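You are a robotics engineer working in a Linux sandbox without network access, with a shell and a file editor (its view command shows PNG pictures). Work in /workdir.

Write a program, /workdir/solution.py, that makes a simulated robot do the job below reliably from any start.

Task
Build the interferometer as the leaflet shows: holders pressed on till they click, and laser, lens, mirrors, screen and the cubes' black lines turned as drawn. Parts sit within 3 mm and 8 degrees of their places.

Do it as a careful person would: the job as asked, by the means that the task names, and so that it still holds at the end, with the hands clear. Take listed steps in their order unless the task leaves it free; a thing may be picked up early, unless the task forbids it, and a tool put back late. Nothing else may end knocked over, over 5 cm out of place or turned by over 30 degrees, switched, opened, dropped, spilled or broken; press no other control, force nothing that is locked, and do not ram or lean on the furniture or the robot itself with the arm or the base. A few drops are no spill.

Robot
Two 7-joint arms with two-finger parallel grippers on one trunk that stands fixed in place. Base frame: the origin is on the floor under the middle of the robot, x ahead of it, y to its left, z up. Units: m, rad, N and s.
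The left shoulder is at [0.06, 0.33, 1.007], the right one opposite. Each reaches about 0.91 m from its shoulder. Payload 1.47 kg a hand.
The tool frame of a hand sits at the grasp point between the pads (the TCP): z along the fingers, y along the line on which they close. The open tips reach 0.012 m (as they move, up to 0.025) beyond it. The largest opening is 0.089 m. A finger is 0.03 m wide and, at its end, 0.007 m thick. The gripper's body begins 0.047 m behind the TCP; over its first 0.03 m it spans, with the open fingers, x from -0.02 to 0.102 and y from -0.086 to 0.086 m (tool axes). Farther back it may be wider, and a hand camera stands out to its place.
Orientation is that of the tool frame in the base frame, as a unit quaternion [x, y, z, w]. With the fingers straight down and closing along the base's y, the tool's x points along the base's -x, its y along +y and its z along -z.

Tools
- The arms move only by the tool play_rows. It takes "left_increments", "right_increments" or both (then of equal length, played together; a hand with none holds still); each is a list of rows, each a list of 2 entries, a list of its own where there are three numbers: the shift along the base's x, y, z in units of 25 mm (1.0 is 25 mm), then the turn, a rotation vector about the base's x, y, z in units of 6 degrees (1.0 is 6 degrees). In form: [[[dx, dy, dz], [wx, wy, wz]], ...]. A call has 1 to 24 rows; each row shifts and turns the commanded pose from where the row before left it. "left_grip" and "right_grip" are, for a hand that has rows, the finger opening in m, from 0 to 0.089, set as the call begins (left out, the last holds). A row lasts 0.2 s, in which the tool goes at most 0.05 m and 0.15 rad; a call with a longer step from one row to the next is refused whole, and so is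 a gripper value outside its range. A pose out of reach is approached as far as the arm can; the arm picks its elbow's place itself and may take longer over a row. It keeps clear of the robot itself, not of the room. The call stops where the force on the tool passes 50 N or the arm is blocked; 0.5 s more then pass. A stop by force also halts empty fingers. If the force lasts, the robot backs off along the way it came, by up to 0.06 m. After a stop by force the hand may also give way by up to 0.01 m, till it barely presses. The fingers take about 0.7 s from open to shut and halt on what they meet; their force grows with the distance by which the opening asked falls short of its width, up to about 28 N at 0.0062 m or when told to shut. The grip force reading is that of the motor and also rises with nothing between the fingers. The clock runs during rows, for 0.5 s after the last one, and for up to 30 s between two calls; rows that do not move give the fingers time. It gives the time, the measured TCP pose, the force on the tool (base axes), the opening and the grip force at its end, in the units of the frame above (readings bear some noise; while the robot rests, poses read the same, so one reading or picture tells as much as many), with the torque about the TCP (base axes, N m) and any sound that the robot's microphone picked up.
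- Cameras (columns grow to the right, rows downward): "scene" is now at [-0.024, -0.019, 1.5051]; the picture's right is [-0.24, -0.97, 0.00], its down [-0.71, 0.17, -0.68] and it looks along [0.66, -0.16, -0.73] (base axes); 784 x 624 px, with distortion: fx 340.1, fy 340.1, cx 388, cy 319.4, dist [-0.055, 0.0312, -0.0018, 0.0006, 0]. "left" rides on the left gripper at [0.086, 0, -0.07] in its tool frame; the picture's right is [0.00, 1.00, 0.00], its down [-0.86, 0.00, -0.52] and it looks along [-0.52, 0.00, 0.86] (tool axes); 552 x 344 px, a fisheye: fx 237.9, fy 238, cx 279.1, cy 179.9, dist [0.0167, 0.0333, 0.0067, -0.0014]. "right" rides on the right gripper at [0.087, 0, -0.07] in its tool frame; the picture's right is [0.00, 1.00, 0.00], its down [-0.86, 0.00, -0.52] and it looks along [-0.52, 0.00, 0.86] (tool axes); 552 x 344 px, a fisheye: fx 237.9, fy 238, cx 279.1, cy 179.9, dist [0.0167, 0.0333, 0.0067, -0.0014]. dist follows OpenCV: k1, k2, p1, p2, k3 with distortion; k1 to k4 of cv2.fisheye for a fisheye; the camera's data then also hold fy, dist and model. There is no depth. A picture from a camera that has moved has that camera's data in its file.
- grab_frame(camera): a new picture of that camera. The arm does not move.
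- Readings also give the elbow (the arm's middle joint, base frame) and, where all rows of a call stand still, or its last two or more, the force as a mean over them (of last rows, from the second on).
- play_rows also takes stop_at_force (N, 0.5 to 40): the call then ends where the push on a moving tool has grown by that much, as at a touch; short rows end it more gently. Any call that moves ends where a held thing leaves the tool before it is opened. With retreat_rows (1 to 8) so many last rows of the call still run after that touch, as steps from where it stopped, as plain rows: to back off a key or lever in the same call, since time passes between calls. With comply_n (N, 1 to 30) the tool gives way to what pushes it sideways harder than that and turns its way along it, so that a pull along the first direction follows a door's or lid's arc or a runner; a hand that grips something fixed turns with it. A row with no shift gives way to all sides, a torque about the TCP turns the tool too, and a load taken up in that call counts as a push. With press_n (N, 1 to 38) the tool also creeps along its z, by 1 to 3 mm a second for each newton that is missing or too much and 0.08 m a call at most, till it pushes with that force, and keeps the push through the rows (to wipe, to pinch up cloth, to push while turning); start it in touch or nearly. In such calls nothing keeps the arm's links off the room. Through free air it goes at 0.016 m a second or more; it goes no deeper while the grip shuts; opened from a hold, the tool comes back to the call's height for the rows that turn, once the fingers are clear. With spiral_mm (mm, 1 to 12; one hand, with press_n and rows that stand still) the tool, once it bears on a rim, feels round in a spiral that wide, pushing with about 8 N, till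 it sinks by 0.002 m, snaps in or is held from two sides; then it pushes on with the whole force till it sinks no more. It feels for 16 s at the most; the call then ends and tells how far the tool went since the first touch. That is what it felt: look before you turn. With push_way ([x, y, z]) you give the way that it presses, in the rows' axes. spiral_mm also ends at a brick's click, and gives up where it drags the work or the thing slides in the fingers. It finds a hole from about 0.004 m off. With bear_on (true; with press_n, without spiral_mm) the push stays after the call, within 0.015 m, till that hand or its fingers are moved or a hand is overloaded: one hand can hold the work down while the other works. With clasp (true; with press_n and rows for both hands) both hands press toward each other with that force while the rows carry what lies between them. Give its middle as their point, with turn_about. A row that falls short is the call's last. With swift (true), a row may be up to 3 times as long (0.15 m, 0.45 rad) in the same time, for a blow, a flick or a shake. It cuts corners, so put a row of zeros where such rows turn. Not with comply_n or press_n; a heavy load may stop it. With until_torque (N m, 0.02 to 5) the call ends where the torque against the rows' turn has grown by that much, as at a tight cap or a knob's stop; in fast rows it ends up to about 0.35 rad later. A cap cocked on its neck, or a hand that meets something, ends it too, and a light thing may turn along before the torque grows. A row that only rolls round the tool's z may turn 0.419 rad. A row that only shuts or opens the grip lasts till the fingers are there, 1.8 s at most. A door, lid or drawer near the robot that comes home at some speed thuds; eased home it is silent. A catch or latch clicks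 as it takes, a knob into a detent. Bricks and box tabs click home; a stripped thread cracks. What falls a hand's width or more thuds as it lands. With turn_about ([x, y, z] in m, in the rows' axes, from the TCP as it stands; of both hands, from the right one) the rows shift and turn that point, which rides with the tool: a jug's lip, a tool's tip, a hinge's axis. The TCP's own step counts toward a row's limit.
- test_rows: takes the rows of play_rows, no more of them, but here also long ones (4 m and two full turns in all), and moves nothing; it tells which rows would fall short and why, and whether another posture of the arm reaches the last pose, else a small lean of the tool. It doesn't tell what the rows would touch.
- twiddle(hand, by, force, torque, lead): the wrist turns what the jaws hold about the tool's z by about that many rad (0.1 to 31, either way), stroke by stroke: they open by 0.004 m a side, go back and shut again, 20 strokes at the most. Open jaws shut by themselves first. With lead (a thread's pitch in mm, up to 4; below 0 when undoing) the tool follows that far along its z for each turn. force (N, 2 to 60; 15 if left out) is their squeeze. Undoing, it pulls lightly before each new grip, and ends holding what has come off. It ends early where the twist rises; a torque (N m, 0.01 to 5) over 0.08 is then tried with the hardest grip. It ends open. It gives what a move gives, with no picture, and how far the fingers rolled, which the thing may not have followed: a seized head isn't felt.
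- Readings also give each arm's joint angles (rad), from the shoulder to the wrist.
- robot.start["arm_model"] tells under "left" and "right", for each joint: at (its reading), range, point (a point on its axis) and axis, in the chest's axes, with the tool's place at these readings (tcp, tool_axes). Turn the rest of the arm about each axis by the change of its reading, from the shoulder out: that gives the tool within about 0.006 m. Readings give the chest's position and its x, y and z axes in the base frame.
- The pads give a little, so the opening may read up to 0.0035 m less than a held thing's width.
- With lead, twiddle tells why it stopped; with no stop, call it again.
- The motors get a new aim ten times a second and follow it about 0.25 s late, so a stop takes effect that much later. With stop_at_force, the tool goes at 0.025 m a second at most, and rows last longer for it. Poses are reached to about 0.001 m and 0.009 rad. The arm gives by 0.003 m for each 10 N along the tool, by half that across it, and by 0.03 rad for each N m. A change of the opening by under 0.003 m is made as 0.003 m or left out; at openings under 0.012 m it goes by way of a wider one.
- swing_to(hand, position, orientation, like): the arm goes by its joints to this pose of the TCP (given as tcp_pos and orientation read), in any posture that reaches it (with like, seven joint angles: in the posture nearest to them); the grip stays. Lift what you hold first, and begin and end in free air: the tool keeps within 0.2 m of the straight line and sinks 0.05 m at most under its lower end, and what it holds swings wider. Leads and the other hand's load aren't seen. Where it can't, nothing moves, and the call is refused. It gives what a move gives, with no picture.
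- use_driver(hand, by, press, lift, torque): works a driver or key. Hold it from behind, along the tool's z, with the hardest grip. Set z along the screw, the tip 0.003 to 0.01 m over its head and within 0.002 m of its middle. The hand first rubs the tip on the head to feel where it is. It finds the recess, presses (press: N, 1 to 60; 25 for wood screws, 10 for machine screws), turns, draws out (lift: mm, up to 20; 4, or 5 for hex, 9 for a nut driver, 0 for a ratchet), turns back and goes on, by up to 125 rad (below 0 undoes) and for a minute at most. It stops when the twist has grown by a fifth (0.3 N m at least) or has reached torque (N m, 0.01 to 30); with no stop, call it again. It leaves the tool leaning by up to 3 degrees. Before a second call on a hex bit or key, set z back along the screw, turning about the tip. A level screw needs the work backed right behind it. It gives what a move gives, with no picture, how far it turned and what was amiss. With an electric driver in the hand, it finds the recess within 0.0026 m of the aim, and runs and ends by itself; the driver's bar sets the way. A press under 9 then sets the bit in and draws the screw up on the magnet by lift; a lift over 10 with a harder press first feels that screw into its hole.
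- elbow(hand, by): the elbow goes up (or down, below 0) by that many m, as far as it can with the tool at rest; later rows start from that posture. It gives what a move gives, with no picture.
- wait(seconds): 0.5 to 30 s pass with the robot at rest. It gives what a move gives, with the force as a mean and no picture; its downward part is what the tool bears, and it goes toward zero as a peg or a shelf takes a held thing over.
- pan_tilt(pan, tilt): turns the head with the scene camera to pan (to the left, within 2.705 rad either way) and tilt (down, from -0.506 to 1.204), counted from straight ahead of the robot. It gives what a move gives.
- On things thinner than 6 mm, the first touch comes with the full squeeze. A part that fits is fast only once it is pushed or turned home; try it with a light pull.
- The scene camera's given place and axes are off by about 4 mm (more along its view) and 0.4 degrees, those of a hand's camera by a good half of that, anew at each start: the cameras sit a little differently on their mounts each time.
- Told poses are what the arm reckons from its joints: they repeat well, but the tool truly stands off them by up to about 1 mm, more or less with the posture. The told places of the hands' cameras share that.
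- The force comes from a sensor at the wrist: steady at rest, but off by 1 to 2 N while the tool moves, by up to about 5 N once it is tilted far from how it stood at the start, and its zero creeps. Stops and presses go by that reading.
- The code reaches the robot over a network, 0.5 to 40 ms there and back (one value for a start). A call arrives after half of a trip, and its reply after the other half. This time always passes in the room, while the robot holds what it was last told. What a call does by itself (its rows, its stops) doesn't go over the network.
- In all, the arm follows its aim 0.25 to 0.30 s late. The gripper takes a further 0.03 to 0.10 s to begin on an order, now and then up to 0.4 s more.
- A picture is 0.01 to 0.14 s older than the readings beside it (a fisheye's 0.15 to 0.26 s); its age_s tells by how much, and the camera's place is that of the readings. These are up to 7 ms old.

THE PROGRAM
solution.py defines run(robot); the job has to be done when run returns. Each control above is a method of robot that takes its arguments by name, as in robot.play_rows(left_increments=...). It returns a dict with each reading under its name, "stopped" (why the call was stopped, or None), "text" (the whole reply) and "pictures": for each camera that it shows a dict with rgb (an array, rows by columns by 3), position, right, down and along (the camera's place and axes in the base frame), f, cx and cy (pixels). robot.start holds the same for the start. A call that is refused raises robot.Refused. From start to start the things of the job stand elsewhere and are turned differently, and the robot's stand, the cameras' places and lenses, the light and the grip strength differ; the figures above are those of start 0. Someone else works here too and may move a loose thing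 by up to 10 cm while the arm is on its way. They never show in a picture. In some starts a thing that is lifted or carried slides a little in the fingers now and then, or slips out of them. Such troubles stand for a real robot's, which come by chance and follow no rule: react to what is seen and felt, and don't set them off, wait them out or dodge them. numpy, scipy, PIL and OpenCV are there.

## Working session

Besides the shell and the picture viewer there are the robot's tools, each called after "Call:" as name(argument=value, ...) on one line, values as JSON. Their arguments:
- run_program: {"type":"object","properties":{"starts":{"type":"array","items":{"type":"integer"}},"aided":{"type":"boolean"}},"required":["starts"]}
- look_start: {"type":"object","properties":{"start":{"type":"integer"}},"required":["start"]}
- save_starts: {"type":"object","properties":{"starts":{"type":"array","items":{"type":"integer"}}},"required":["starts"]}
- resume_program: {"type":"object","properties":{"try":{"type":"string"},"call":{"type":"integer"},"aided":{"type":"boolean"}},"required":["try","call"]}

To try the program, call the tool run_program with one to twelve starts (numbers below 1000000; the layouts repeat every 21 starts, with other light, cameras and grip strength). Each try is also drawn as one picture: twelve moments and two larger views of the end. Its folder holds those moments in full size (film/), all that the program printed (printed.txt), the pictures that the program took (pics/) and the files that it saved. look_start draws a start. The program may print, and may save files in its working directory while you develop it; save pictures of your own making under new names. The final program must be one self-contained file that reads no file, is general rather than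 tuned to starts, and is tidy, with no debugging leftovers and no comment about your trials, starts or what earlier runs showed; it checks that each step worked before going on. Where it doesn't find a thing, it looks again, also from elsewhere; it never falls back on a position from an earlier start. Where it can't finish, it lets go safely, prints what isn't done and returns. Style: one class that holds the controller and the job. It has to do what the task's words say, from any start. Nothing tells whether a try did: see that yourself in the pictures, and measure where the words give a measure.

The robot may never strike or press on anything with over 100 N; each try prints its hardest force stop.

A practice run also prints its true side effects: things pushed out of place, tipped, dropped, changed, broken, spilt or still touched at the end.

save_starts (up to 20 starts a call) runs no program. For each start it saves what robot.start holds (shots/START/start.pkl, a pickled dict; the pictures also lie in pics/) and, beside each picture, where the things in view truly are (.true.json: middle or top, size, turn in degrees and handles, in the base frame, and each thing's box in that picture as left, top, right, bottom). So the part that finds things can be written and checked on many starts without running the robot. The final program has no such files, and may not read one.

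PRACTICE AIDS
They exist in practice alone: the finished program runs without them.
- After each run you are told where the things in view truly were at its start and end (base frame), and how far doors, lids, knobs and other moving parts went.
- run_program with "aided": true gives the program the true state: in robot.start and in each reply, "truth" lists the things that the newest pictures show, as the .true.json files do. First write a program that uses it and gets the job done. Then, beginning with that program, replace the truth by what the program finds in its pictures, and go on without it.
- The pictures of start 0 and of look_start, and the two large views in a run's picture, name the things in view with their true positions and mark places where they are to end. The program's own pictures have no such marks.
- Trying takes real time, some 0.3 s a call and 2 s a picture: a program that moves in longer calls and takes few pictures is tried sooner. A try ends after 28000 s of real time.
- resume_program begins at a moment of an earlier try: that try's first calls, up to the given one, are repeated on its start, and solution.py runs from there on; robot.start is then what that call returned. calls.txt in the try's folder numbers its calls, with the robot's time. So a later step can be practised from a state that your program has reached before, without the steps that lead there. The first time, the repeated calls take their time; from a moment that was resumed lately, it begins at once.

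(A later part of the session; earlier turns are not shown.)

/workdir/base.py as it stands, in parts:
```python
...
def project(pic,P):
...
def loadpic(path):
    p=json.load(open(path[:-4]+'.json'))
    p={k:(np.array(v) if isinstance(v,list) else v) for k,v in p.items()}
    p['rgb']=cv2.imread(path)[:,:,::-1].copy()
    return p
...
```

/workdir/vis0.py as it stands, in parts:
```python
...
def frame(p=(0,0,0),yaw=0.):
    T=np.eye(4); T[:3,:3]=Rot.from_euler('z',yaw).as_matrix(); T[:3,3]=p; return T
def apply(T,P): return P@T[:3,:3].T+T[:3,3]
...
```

View /workdir/v/a.png

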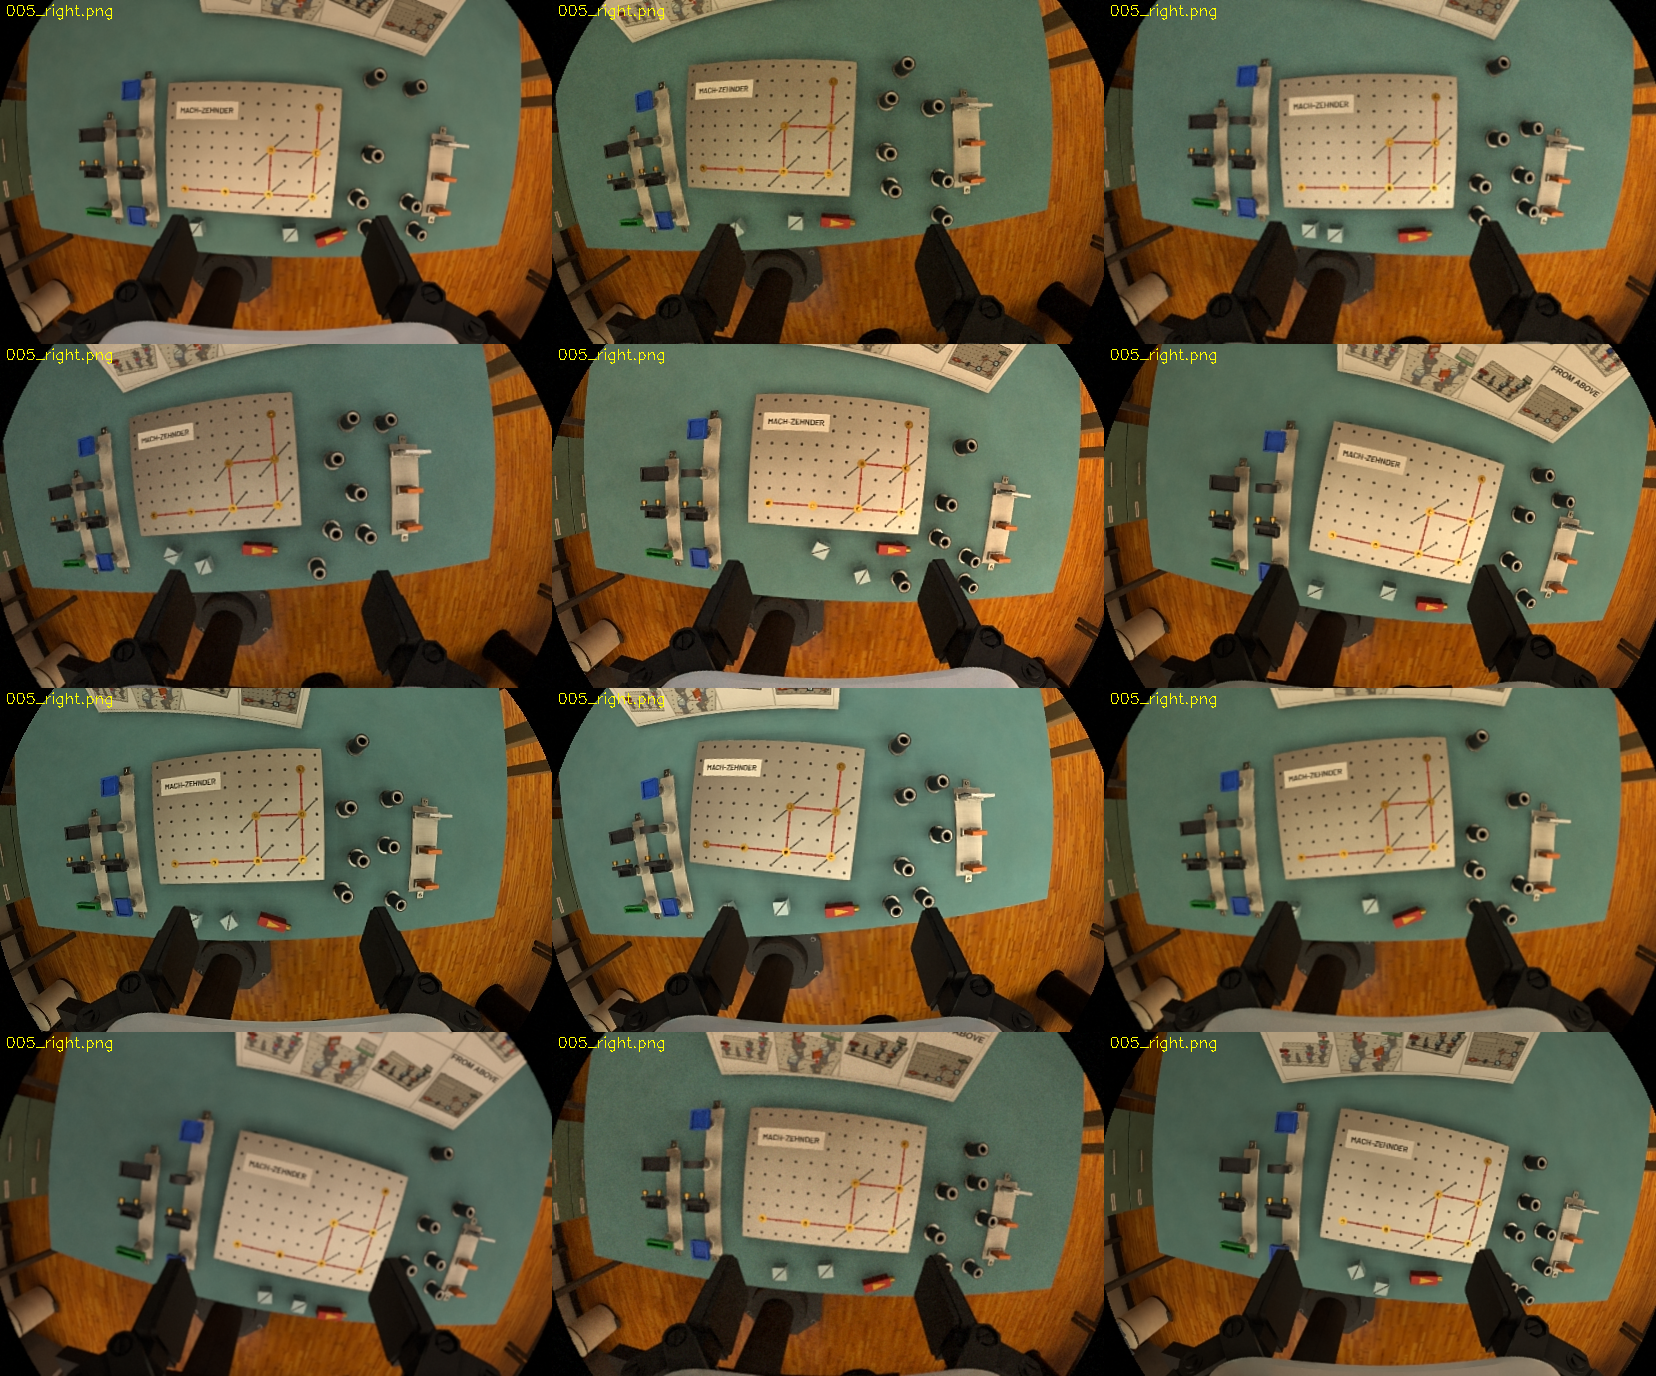

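View /workdir/v/c.png

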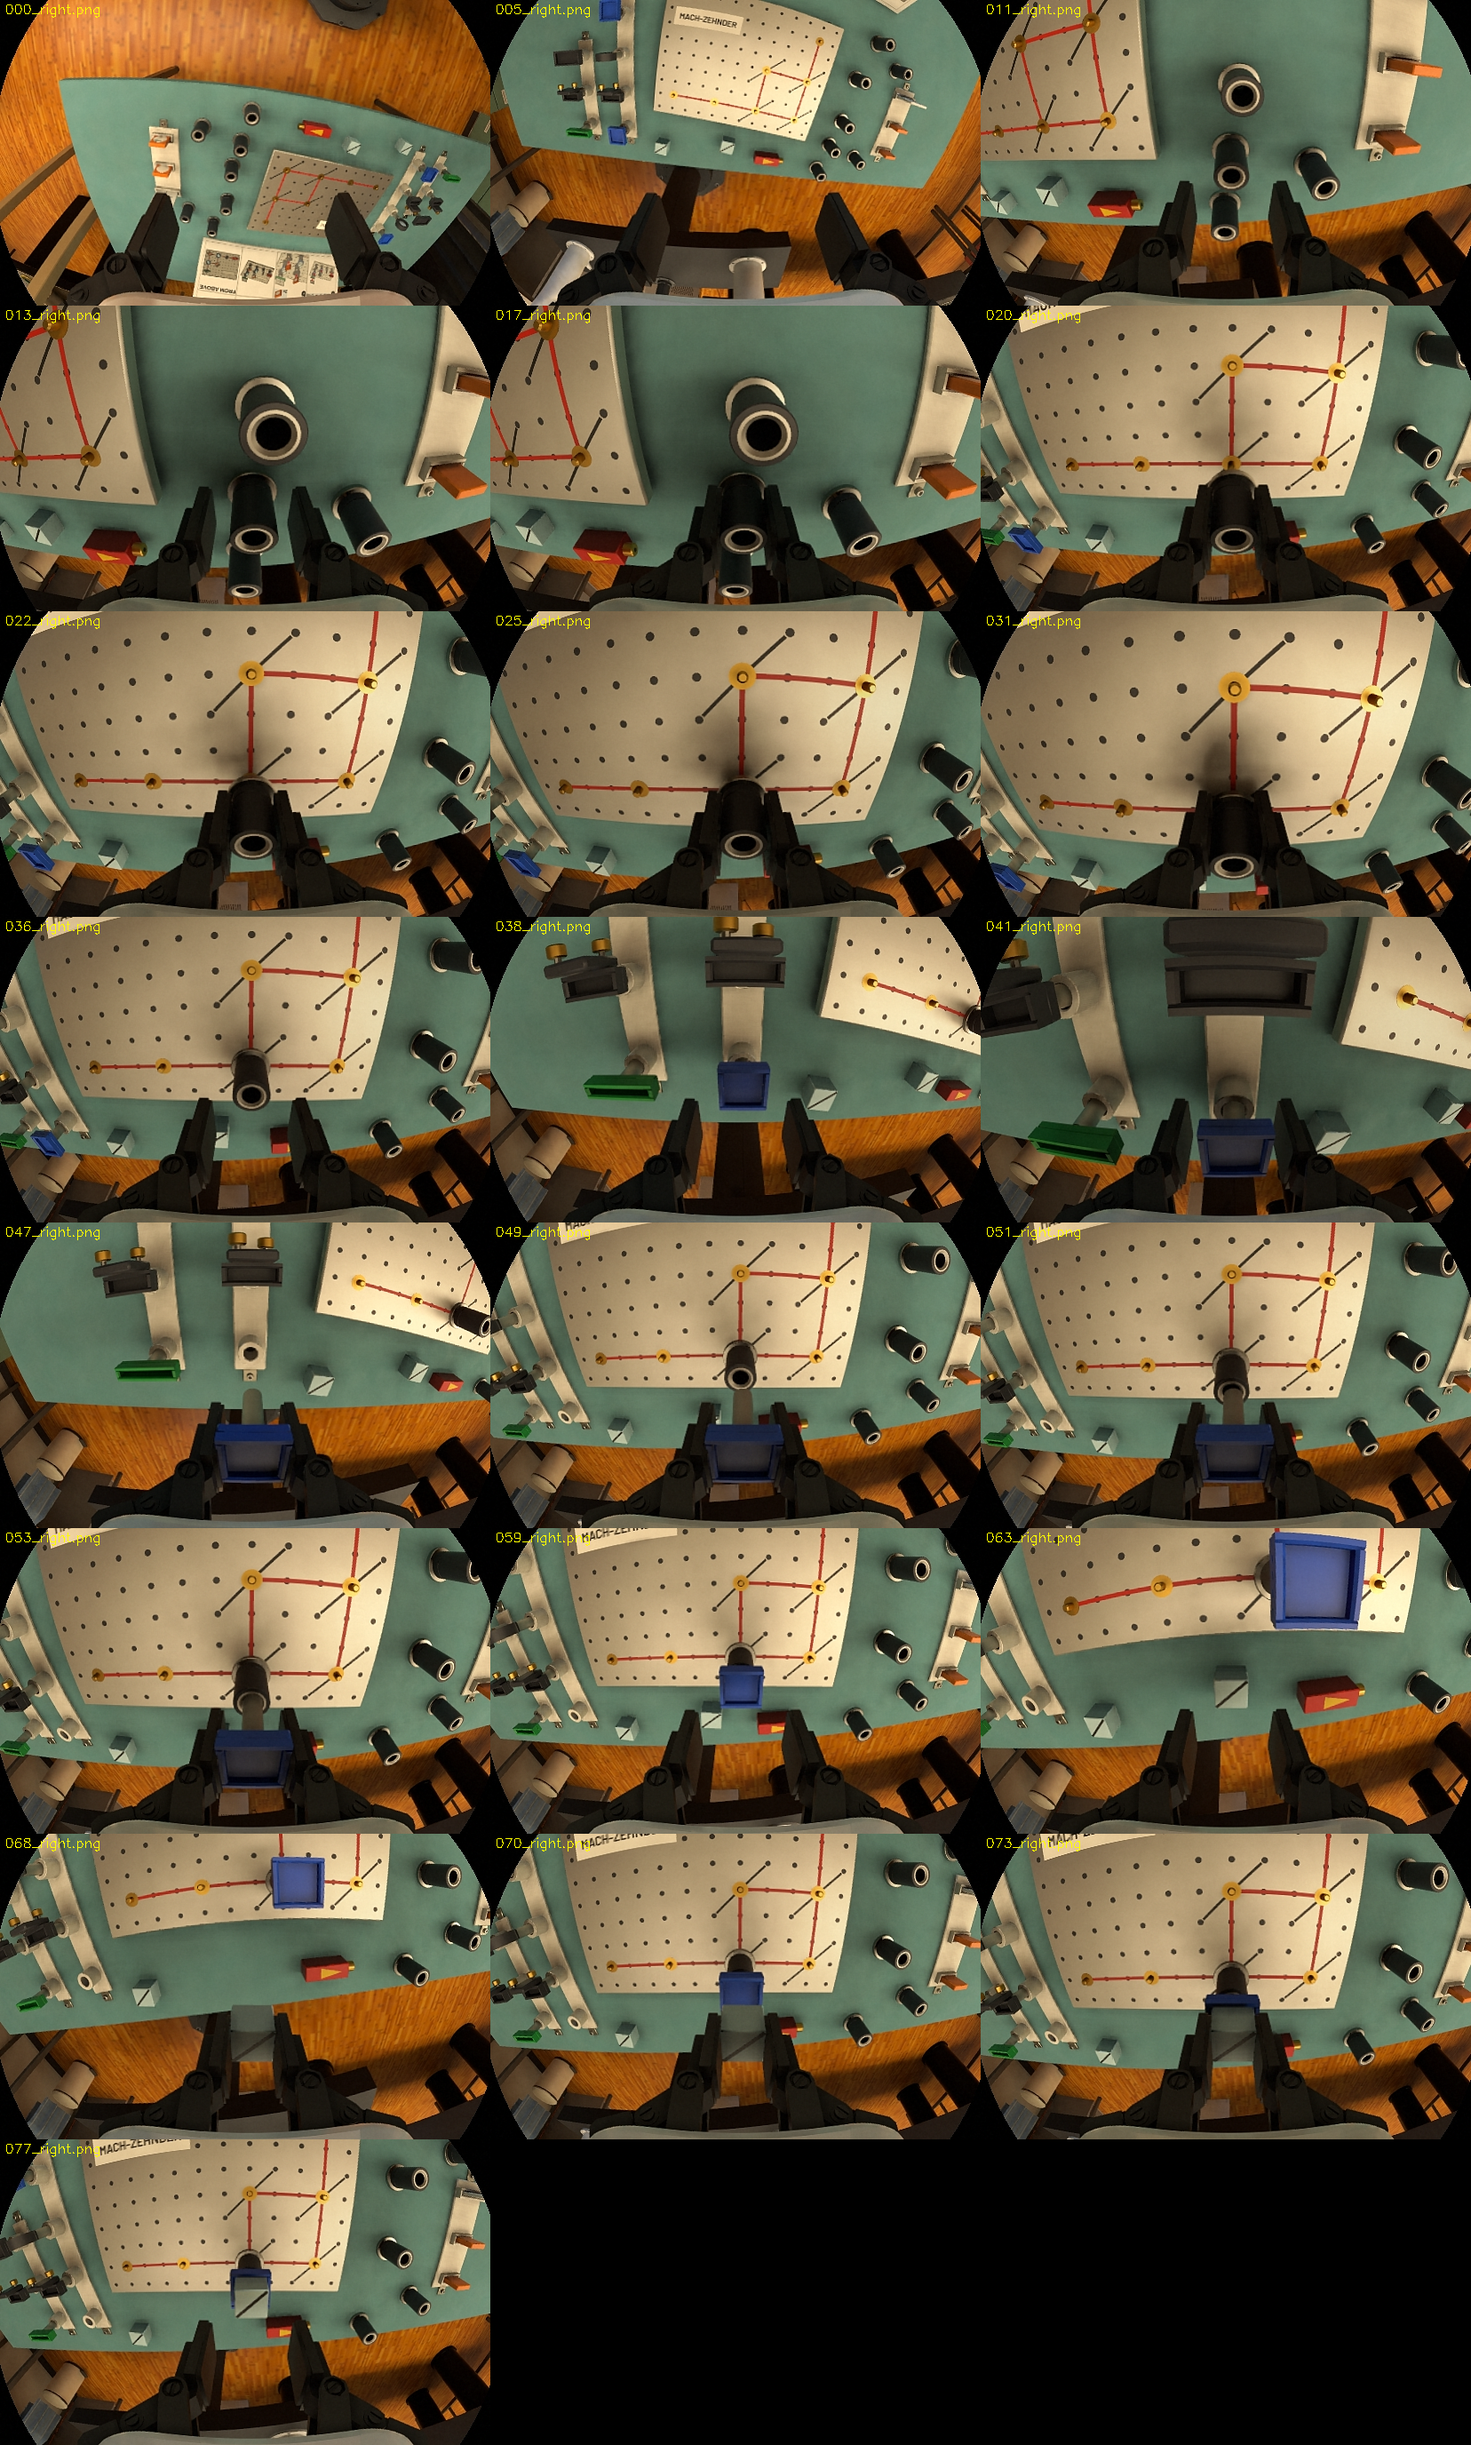

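```bash
cd /workdir && cat runs/007_start21/pics/005_right.json; echo; head -c 1500 runs/006_start5/calls.txt; echo; python3 - <<'E'
import pickle,numpy as np
s=pickle.load(open('shots/0/start.pkl','rb'))
print({k:(v if k not in('pictures','text','arm_model') else '..') for k,v in s.items()})
p=s['pictures']['right']; print({k:v for k,v in p.items() if k!='rgb'})
print(s['arm_model']['right'])
E
cat runs/006_start5/printed.txt | cut -c1-260 | sed -n 1,60p
```

```text
{"position": [0.7159, -0.2698, 1.1464], "right": [-0.0006, -1.0, -0.0], "down": [-0.9816, 0.0005, 0.1908], "along": [-0.1908, 0.0001, -0.9816], "f": 237.9, "cx": 279.1, "cy": 179.9, "fy": 238.0, "dist": [0.0167, 0.0333, 0.0067, -0.0014], "model": "fisheye", "age_s": 0.206}
1 4.3 s play_rows
2 7.9 s swing_to
3 9.4 s play_rows
4 9.4 s grab_frame
5 10.4 s play_rows
6 11.3 s play_rows
7 12.2 s play_rows
8 14.8 s play_rows
9 14.8 s grab_frame
10 17.7 s play_rows
11 17.7 s grab_frame
12 19.1 s play_rows
13 20.0 s play_rows
14 20.0 s grab_frame
15 21.4 s play_rows
16 23.3 s play_rows
17 23.3 s grab_frame
18 24.4 s play_rows
19 24.4 s grab_frame
20 26.3 s play_rows
21 26.3 s grab_frame
22 28.1 s play_rows
23 29.8 s play_rows
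24 31.5 s play_rows
25 33.3 s play_rows
26 33.3 s grab_frame
27 34.2 s play_rows
28 36.0 s play_rows
29 37.3 s play_rows
30 37.3 s grab_frame
31 39.7 s play_rows
32 39.7 s grab_frame
33 42.7 s play_rows
34 42.7 s grab_frame
35 43.9 s play_rows
36 44.8 s play_rows
37 46.5 s play_rows
38 47.9 s play_rows
39 47.9 s grab_frame
40 50.2 s play_rows
41 50.2 s grab_frame
42 51.4 s play_rows
43 51.4 s grab_frame
44 52.8 s play_rows
45 52.8 s grab_frame
46 54.5 s play_rows
47 56.2 s play_rows
48 57.2 s play_rows
49 58.5 s play_rows
50 58.5 s grab_frame
51 60.0 s play_rows
52 61.4 s play_rows
53 61.4 s grab_frame
54 64.3 s play_rows
55 65.5 s play_rows
56 67.0 s play_rows
57 67.0 s grab_frame
58 68.5 s play_rows
59 68.5 s grab_frame
60 71.8 s play_rows
61 71.8 s grab_frame
62 73.6 s play_rows
63 74.9 s play_rows
64 76.2 s play_rows
65 76.2 s grab_frame

{'stopped': None, 'text': '..', 'time_s': 0.0, 'left_tcp_pos': [0.4569, -0.0731, 1.0374], 'left_orientation': [0.001, 1.0, 0.0, 0.0], 'left_force': [0.0, 0.0, 0.0], 'left_torque': [0.0, 0.0, 0.0], 'left_width': 0.0889, 'left_grip_force': 0.1, 'left_joint angles': [0.812, 0.307, -0.023, 1.447, 0.007, 1.388, -2.354], 'left_elbow': [0.1572, 0.2301, 1.27], 'right_tcp_pos': [0.3481, -0.4154, 0.9874], 'right_orientation': [-0.001, 1.0, 0.004, -0.001], 'right_force': [0.0, 0.0, 0.0], 'right_torque': [0.0, 0.0, 0.0], 'right_width': 0.0889, 'right_grip_force': 0.1, 'right_joint angles': [-1.117, -0.785, 0.648, 2.496, 0.456, 1.349, 2.403], 'right_elbow': [0.011, -0.157, 1.2439], 'chest position': [-0.0001, 0.0001, 1.007], 'chest axes': [[1.0, -0.0004, 0.0], [0.0004, 1.0, 0.0], [0.0, 0.0, 1.0]], 'head pan, tilt': [-0.239, 0.824], 'pictures': '..', 'arm_model': '..'}
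{'position': array([ 0.2612, -0.4159,  1.058 ]), 'right': array([-0.0019,  1.    ,  0.0084]), 'down': array([ 0.8572, -0.0027,  0.515 ]), 'along': array([ 0.515 ,  0.0082, -0.8571]), 'f': 237.9, 'cx': 279.1, 'cy': 179.9, 'fy': 238.0, 'dist': array([ 0.0167,  0.0333,  0.0067, -0.0014]), 'model': 'fisheye', 'age_s': 0.178}
{'at': [-1.11771, -0.78487, 0.64734, 2.49582, 0.45623, 1.34966, 2.40297], 'range': [[-3.05433, 3.05433], [-2.02458, 2.05949], [-3.05433, 3.05433], [-0.05236, 3.15905], [-3.05433, 3.05433], [-1.65806, 3.10669], [-3.05433, 3.05433]], 'point': [[0.06, -0.33, 0.0], [0.06, -0.33, 0.0], [-0.0307, -0.1438, 0.2073], [0.0108, -0.1566, 0.2369], [0.2925, -0.366, 0.2274], [0.2925, -0.366, 0.2274], [0.3486, -0.4164, 0.1299]], 'axis': [[0.0, 0.0, 1.0], [0.8991, 0.4378, 0.0], [-0.3094, 0.6354, 0.7075], [0.5303, 0.7328, -0.4263], [0.7221, -0.6539, -0.2258], [0.6718, 0.7407, 0.0033], [-0.0026, 0.0068, -1.0]], 'slides': [False, False, False, False, False, False, False], 'tcp': [0.3482, -0.4153, -0.0198], 'tool_axes': [[-1.0, -0.002, 0.0026], [-0.002, 1.0, 0.0068], [-0.0026, 0.0068, -1.0]]}
left -> [0.3  0.45 1.1 ] err mm [ 0.5 -0.7  1.4] deg [0. 0. 0.] F [0.1, -0.1, 0.3] w 0.0887 None q [0.803, -1.058, -0.623, 2.199, -0.559, 1.859, -2.854] pics []
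swing 7.9 pos [0.5501, -0.3495, 1.05] err [0. 0. 0.] [0. 0. 0.] F [0.1, -0.1, -0.2] M [0.03, 0.01, 0.0] w 0.0887 0.0 []
high 9.4 pos [0.6205, -0.3001, 1.0495] err [ 0.5 -0.1 -0.5] [-0.34 -0.23 -0.11] F [0.0, 0.0, -0.2] M [-0.02, 0.0, 0.0] w 0.0887 0.0 ["right joints allow a turn about the tool's z of: [2.967, -3.316]"]
still 10.4 pos [0.6203, -0.3003, 1.0496] err [ 0.3 -0.3 -0.4] [-0.34 -0.23 -0.11] F [-0.2, 0.1, -0.2] M [-0.02, -0.02, 0.0] w 0.0887 0.0 ["right joints allow a turn about the tool's z of: [2.967, -3.316]"]
still 11.3 pos [0.6204, -0.3003, 1.0495] err [ 0.4 -0.3 -0.5] [-0.34 -0.23 -0.11] F [0.0, 0.0, -0.1] M [-0.01, 0.0, 0.0] w 0.0887 0.1 ["right joints allow a turn about the tool's z of: [2.967, -3.316]"]
still 12.2 pos [0.6204, -0.3003, 1.0496] err [ 0.4 -0.3 -0.4] [-0.34 -0.23 -0.11] F [-0.1, 0.1, -0.1] M [-0.03, -0.01, 0.0] w 0.0887 0.0 ["right joints allow a turn about the tool's z of: [2.967, -3.316]"]
pre 14.8 pos [0.516, -0.4907, 0.8301] err [ 0.3 -0.1  0.1] [-0.48 -0.18 -0.13] F [0.1, 0.5, -0.2] M [-0.07, 0.02, -0.01] w 0.0452 0.0 ["right joints allow a turn about the tool's z of: [3.316, -3.665]"]
down 17.7 pos [0.5156, -0.4901, 0.7802] err [-0.1  0.5  0.2] [-0.48 -0.18 -0.02] F [-0.2, 0.0, 0.0] M [-0.01, -0.02, 0.0] w 0.0452 0.2 ["right joints allow a turn about the tool's z of: [3.84, -3.665]"]
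close 19.1 pos [0.516, -0.4902, 0.7804] err [0.3 0.4 0.4] [-0.59 -0.16 -0.02] F [0.0, 0.1, 0.1] M [-0.02, 0.03, 0.0] w 0.0248 28.0 ["right joints allow a turn about the tool's z of: [3.84, -3.665]"]
still 20.0 pos [0.516, -0.4902, 0.7804] err [0.3 0.4 0.4] [-0.48 -0.18 -0.02] F [0.0, 0.2, -0.1] M [-0.03, 0.03, 0.0] w 0.0248 27.5 ["right joints allow a turn about the tool's z of: [3.84, -3.665]"]
lift 21.4 pos [0.5153, -0.4905, 0.8501] err [-0.4  0.1  0.1] [-0.48 -0.18 -0.02] F [0.0, 0.1, -0.7] M [-0.03, 0.01, 0.0] w 0.0248 27.9 ["right joints allow a turn about the tool's z of: [3.142, -3.665]"]
hover 23.3 pos [0.5889, -0.3299, 0.8299] err [ 0.4  0.2 -0.1] [-0.48 -0.18 -0.02] F [0.2, 0.0, -0.7] M [-0.01, 0.04, 0.0] w 0.0248 27.3 ["right joints allow a turn about the tool's z of: [2.967, -3.84]"]
low 24.4 pos [0.5884, -0.3305, 0.8131] err [-0.1 -0.4  0.1] [-0.48 -0.18 -0.02] F [0.1, 0.0, -0.7] M [0.01, 0.02, 0.0] w 0.0248 28.0 ["right joints allow a turn about the tool's z of: [3.491, -3.84]"]
touch 26.3 pos [0.5893, -0.3304, 0.8042] err [ 0.8 -0.3 14.2] [-0.48 -0.18 -0.02] F [0.9, 0.2, -0.7] M [-0.03, -0.03, 0.0] w 0.0248 27.5 ["right joints allow a turn about the tool's z of: [3.491, -3.84]", "stopped in row 7 (right hand): the force on the tool c
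press8 28.1 pos [0.5897, -0.3303, 0.8039] err [ 0.4  0.1 -0.3] [-0.13 -0.1   0.  ] F [-2.1, -0.5, 7.9] M [-0.02, 0.11, 0.03] w 0.0248 28.0 ["right joints allow a turn about the tool's z of: [3.491, -3.84]"]
press15 29.8 pos [0.5903, -0.3302, 0.8031] err [ 0.6  0.1 -0.8] [ 0.11 -0.01  0.  ] F [-5.5, 0.3, 14.9] M [0.02, 0.23, 0.03] w 0.0245 27.9 ["right joints allow a turn about the tool's z of: [3.491, -3.84]"]
press25 31.5 pos [0.5933, -0.3313, 0.7974] err [ 3.  -1.1 -5.7] [ 0.06 -0.47  0.12] F [-6.6, -1.1, 24.3] M [-0.03, 0.19, 0.08] w 0.0245 28.3 ["right joints allow a turn about the tool's z of: [3.491, -4.014]"]
press36 33.3 pos [0.593, -0.3309, 0.7871] err [ -0.3   0.4 -10.3] [ 0.15  0.33 -0.11] F [-12.6, -1.1, 35.7] M [0.05, 0.49, 0.03] w 0.0245 28.1 ["right joints allow a turn about the tool's z of: [3.491, -4.014]", 'heard: snap']
still 34.2 pos [0.593, -0.3309, 0.7871] err [0. 0. 0.] [0. 0. 0.] F [-12.6, -1.4, 35.6] M [0.09, 0.49, 0.03] w 0.0245 27.9 ["right joints allow a turn about the tool's z of: [3.491, -4.014]"]
open 36.0 pos [0.593, -0.331, 0.787] err [ 0.  -0.1 -0.1] [0.13 0.1  0.  ] F [0.2, 0.0, -0.1] M [0.0, 0.04, 0.01] w 0.0447 0.0 ["right joints allow a turn about the tool's z of: [3.491, -3.84]"]
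up 37.3 pos [0.5845, -0.3296, 0.8384] err [ -4.    0.5 -21.6] [0.13 0.1  0.  ] F [0.0, 0.0, -0.3] M [0.0, 0.02, 0.0] w 0.0447 0.1 ["right joints allow a turn about the tool's z of: [2.967, -3.84]"]
pre 39.7 pos [0.5585, -0.0733, 0.8433] err [ -4.3   0.8 -21.7] [-0.08  0.46  0.16] F [0.1, 0.2, -0.1] M [-0.04, 0.02, 0.0] w 0.05 0.2 ["right joints allow a turn about the tool's z of: [2.967, -4.189]"]
down 42.7 pos [0.5585, -0.0732, 0.7901] err [ -4.3   0.9 -21.9] [-0.08  0.46  0.16] F [-0.3, 0.2, 0.0] M [-0.03, -0.02, 0.01] w 0.05 0.0 ["right joints allow a turn about the tool's z of: [2.967, -4.189]"]
close 43.9 pos [0.5585, -0.0732, 0.7902] err [ -4.3   0.9 -21.8] [0.03 0.46 0.16] F [-0.1, 0.3, 0.1] M [0.0, -0.02, 0.0] w 0.032 28.0 ["right joints allow a turn about the tool's z of: [2.967, -4.189]"]
still 44.8 pos [0.5585, -0.0732, 0.7902] err [ -4.3   0.9 -21.8] [0.03 0.46 0.16] F [0.0, 0.2, 0.1] M [0.02, 0.0, 0.0] w 0.032 27.8 ["right joints allow a turn about the tool's z of: [2.967, -4.189]"]
lift 46.5 pos [0.5583, -0.0732, 0.8286] err [ -4.5   0.9 -21.4] [-0.08  0.46  0.16] F [0.1, 0.1, -0.7] M [-0.02, 0.02, 0.0] w 0.032 28.0 ["right joints allow a turn about the tool's z of: [2.967, -4.189]"]
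lift 47.9 pos [0.5581, -0.0737, 0.8783] err [ -4.7   0.4 -21.7] [-0.08  0.46  0.16] F [0.1, 0.1, -0.6] M [-0.01, 0.03, -0.01] w 0.032 27.9 ["right joints allow a turn about the tool's z of: [2.443, -4.189]"]
hover 50.2 pos [0.5846, -0.3301, 0.8689] err [ -3.9  -0.  -21.1] [ 0.16  0.44 -0.02] F [0.0, 0.0, -0.7] M [0.0, 0.01, 0.01] w 0.032 28.3 ["right joints allow a turn about the tool's z of: [2.967, -3.84]"]
touch 51.4 pos [0.5847, -0.33, 0.849] err [ -3.8   0.1 -21. ] [ 0.16  0.44 -0.02] F [0.0, 0.0, -0.6] M [0.0, 0.0, 0.01] w 0.032 27.7 ["right joints allow a turn about the tool's z of: [2.967, -3.84]"]
touch 52.8 pos [0.5846, -0.3295, 0.8428] err [-3.9  0.6 17.8] [ 0.16  0.44 -0.02] F [-0.3, 0.2, -0.4] M [0.05, 0.02, 0.0] w 0.032 28.0 ["right joints allow a turn about the tool's z of: [2.967, -3.84]", "stopped in row 4 (right hand): the force on the tool cha
press8 54.5 pos [0.5846, -0.329, 0.8424] err [ 0.   0.5 -0.4] [-0.01 -0.11 -0.  ] F [-3.5, 1.2, 6.6] M [0.03, 0.07, 0.01] w 0.032 27.7 ["right joints allow a turn about the tool's z of: [2.967, -3.84]"]
press15 56.2 pos [0.5845, -0.3292, 0.83] err [ -0.1  -0.2 -12.4] [0.03 0.23 0.  ] F [-1.4, 1.8, -0.4] M [0.04, 0.06, 0.01] w 0.032 27.8 ["right joints allow a turn about the tool's z of: [2.967, -3.84]"]
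open 57.2 pos [0.5844, -0.3296, 0.8301] err [-0.1 -0.4  0.1] [-0.16 -0.44  0.11] F [-0.1, 0.1, 0.2] M [-0.02, 0.0, 0.0] w 0.0495 0.0 ["right joints allow a turn about the tool's z of: [2.967, -3.84]"]
up 58.5 pos [0.5889, -0.3309, 0.8905] err [ 0.4 -0.8  0.5] [-0.16 -0.44  0.11] F [-0.2, 0.0, -0.1] M [-0.01, -0.01, 0.0] w 0.0495 0.0 ["right joints allow a turn about the tool's z of: [2.967, -3.84]"]
pre 60.0 pos [0.5169, -0.2786, 0.8902] err [ 0.  -0.8  0.2] [-0.18 -0.44  0.09] F [0.0, -0.1, 0.0] M [0.01, 0.01, 0.01] w 0.0445 0.1 ["right joints allow a turn about the tool's z of: [2.618, -3.491]"]
pre 61.4 pos [0.5166, -0.2784, 0.8252] err [-0.3 -0.6  0.2] [-0.15 -0.21 -0.25] F [-0.3, 0.0, -0.1] M [0.0, -0.03, 0.0] w 0.0445 0.1 ["right joints allow a turn about the tool's z of: [2.618, -4.189]"]
down 64.3 pos [0.5167, -0.2782, 0.7753] err [-0.2 -0.4  0.3] [-0.15 -0.21 -0.25] F [-0.4, 0.2, 0.1] M [-0.04, -0.04, 0.01] w 0.0445 0.0 ["right joints allow a turn about the tool's z of: [3.316, -4.189]"]
close 65.5 pos [0.5168, -0.2783, 0.7754] err [-0.1 -0.5  0.4] [-0.15 -0.21 -0.25] F [-0.2, 0.3, 0.1] M [-0.06, -0.01, 0.01] w 0.0248 28.0 ["right joints allow a turn about the tool's z of: [3.316, -4.189]"]
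lift 67.0 pos [0.5173, -0.2782, 0.8904] err [ 0.4 -0.4  0.4] [-0.15 -0.21 -0.25] F [-0.4, 0.2, -0.3] M [-0.04, -0.05, -0.01] w 0.0248 27.6 ["right joints allow a turn about the tool's z of: [2.618, -3.491]"]
hover 68.5 pos [0.5888, -0.3305, 0.8903] err [ 0.3 -0.4  0.3] [-0.24 -0.09 -0.13] F [-0.3, 0.1, -0.4] M [-0.02, -0.04, 0.0] w 0.0248 27.8 ["right joints allow a turn about the tool's z of: [2.967, -3.84]"]
touch 71.8 pos [0.5886, -0.3301, 0.8564] err [ 0.1 -0.  21.4] [-0.24 -0.09 -0.13] F [-0.3, 0.3, 0.4] M [-0.04, -0.03, 0.0] w 0.0248 28.2 ["right joints allow a turn about the tool's z of: [2.967, -3.84]", "stopped in row 14 (right hand): the force on the tool 
press8 73.6 pos [0.5891, -0.3302, 0.8563] err [ 0.5 -0.1 -0.1] [0.24 0.09 0.11] F [-3.2, 0.9, 8.1] M [0.07, 0.16, 0.0] w 0.0248 28.2 ["right joints allow a turn about the tool's z of: [2.967, -3.84]"]
open 74.9 pos [0.589, -0.33, 0.8563] err [-0.1  0.2  0. ] [-0.24 -0.09 -0.11] F [-0.2, 0.1, -0.1] M [-0.01, -0.01, 0.01] w 0.0447 0.0 ["right joints allow a turn about the tool's z of: [2.967, -3.84]"]
up 76.2 pos [0.588, -0.3307, 0.9052] err [-0.5 -0.6 -4.8] [-0.24 -0.09 -0.11] F [-0.4, 0.3, 0.1] M [-0.05, -0.05, 0.0] w 0.0447 0.1 ["right joints allow a turn about the tool's z of: [2.967, -3.84]"]
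```

```bash
mkdir -p /workdir/dev && cd /workdir && cat > dev/colours.py <<'E'
import sys; sys.path.insert(0,'/workdir')
from vis0 import *
import glob,json
import collections
def tablecol(img):
    f=img.reshape(-1,3)[::7]; m=(f[:,1]>1.15*f[:,0])&(f[:,2]>.65*f[:,1])&(f[:,2]<1.3*f[:,1])&(f[:,1]>25)
    return np.median(f[m],0)
S=collections.defaultdict(list)
pts={'laser module':('red',[(-22,0,12.5),(-18,5,12.5),(-18,-5,12.5),(15,6,12.5),(15,-6,12.5)]),'beam splitter cube':('cyan',[(6,-6,12.5),(-6,6,12.5)]),
'mirror slide':('orange',[(0,0,18),(8,0,18),(-8,0,18)]),'viewing screen':('white',[(0,0,25),(12,0,25),(-12,0,25)]),'screen clip':('green',[(20,5,30),(-20,-5,30),(0,5,30),(0,-5,30),(0,0,28)]),
'cube table':('blue',[(0,0,26),(8,8,26),(14,0,28),(0,14,28)]),'laser cradle':('dark',[(0,0,27),(15,0,27),(-15,0,27)]),'lens post':('lens',[(0,0,40),(8,0,38)]),'kinematic mount':('mount',[(0,3,38),(0,-8,20)]),
'click-on post holder':('holder',[(0,0,21),(0,0,10)]),'breadboard':('board',[(-25,0,5),(-50,-37,5),(50,62,5)])}
for s in range(21,33):
    tr=json.load(open(f'shots/{s-21}/pics/000_scene.true.json'))['things']
    row=[]
    for f in sorted(glob.glob(f'runs/007_start{s}/pics/*right.png'))[1:]:
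        p=loadpic(f); img=cv2.GaussianBlur(p['rgb'].astype(np.float32),(0,0),.8); t=tablecol(img); row.append(t.round())
        L=np.log((img+6)/(t+6))
        for th in tr:
            if th['name'] not in pts: continue
            c,P=pts[th['name']]; W=apply(frame(th['centre'],np.radians(th['yaw'])),np.array(P)*1e-3)
            if np.linalg.norm(W[0]-p['position'])>.36: continue
            for u,v in project(p,W):
                if 30<u<520 and 5<v<205:
                    l=L[int(round(v)),int(round(u))]; S[c].append((l[0]-l[1],l[2]-l[1],l.mean()))
    print(s,*row)
for c,v in S.items():
    print(c,len(v)); print(np.percentile(v,[5,25,50,75,95],axis=0).T.round(2))
E
python3 dev/colours.py
```

```text
21 [ 83. 102.  84.] [ 81. 100.  82.] [ 82. 101.  82.] [79. 97. 79.] [ 88. 108.  89.] [71. 88. 72.]
22 [ 81. 103.  80.] [65. 82. 63.] [78. 98. 75.] [75. 95. 74.] [75. 95. 73.] [ 80. 102.  79.]
23 [ 90. 114.  95.] [ 90. 115.  95.] [106. 134. 111.] [ 99. 125. 104.] [ 90. 113.  94.] [107. 135. 112.]
24 [ 78. 100.  87.] [77. 98. 85.] [ 84. 107.  92.] [ 90. 114. 100.] [ 81. 104.  90.] [ 84. 107.  93.]
25 [ 99. 120.  98.] [105. 127. 104.] [115. 139. 113.] [109. 132. 107.] [112. 136. 110.] [118. 144. 117.]
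26 [ 88. 109.  88.] [72. 89. 71.] [ 91. 113.  91.] [ 81. 100.  80.] [ 82. 102.  82.] [ 82. 103.  82.]
27 [ 76. 103.  88.] [ 84. 114.  96.] [ 77. 104.  88.] [ 80. 108.  91.] [73. 98. 83.] [ 84. 114.  97.]
28 [ 96. 126. 109.] [ 87. 114.  97.] [105. 137. 118.] [ 91. 120. 103.] [ 95. 125. 108.] [103. 136. 117.]
29 [ 86. 109.  88.] [ 93. 118.  95.] [ 89. 113.  91.] [ 90. 115.  93.] [ 90. 115.  93.] [ 96. 123.  99.]
30 [75. 95. 83.] [ 81. 102.  89.] [ 85. 107.  94.] [ 85. 106.  93.] [79. 98. 86.] [ 87. 110.  96.]
31 [ 81. 101.  84.] [79. 99. 82.] [81. 99. 83.] [ 86. 106.  89.] [77. 95. 79.] [ 90. 112.  93.]
32 [ 79. 101.  84.] [ 78. 100.  83.] [ 80. 102.  85.] [ 84. 107.  90.] [ 87. 111.  93.] [ 87. 111.  92.]
dark 36
[[ 0.33  0.34  0.35  0.35  0.36]
 [-0.01  0.    0.01  0.02  0.03]
 [-0.76 -0.72 -0.7  -0.66 -0.52]]
lens 52
[[ 0.31  0.33  0.34  0.35  0.38]
 [-0.03 -0.    0.01  0.01  0.03]
 [-0.77 -0.55 -0.46 -0.38 -0.32]]
mount 63
[[ 0.31  0.33  0.34  0.35  0.38]
 [-0.05 -0.02  0.    0.02  0.04]
 [-1.71 -1.23 -0.81 -0.66 -0.12]]
blue 99
[[-0.38 -0.35 -0.22 -0.15 -0.06]
 [ 0.71  0.81  0.83  0.86  0.89]
 [-0.62 -0.45 -0.36 -0.26 -0.16]]
board 108
[[ 0.34  0.36  0.37  0.39  0.41]
 [-0.14 -0.11 -0.1  -0.08 -0.05]
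 [ 0.    0.11  0.28  0.42  0.61]]
cyan 87
[[0.19 0.19 0.2  0.2  0.21]
 [0.01 0.02 0.02 0.03 0.03]
 [0.51 0.54 0.56 0.59 0.64]]
holder 59
[[ 0.16  0.3   0.36  0.43  0.51]
 [-0.16 -0.07 -0.03  0.02  0.15]
 [-2.66 -2.4  -1.41 -0.98  0.09]]
orange 57
[[ 0.65  0.8   0.85  0.88  0.9 ]
 [-0.65 -0.58 -0.53 -0.46 -0.31]
 [-0.03  0.04  0.1   0.16  0.27]]
white 36
[[ 0.3   0.32  0.33  0.35  0.36]
 [-0.05 -0.03 -0.02 -0.01  0.02]
 [ 0.38  0.51  0.56  0.6   0.65]]
red 85
[[ 0.9   1.16  1.25  1.32  1.36]
 [-0.23 -0.15 -0.12 -0.09 -0.06]
 [-0.81 -0.25 -0.18 -0.13 -0.05]]
green 6
[[-0.93 -0.88 -0.83 -0.61 -0.3 ]
 [-0.92 -0.82 -0.75 -0.66 -0.5 ]
 [-1.08 -0.99 -0.89 -0.67 -0.43]]
```

```bash
cd /workdir && python3 crop.py mirror lens mount && python3 - <<'E'
import cv2
im=cv2.imread('/workdir/v/a.png'); cv2.imwrite('/workdir/v/a.png',cv2.resize(im,None,fx=.7,fy=.7,interpolation=cv2.INTER_AREA))
E
```

```text
(no output)
```

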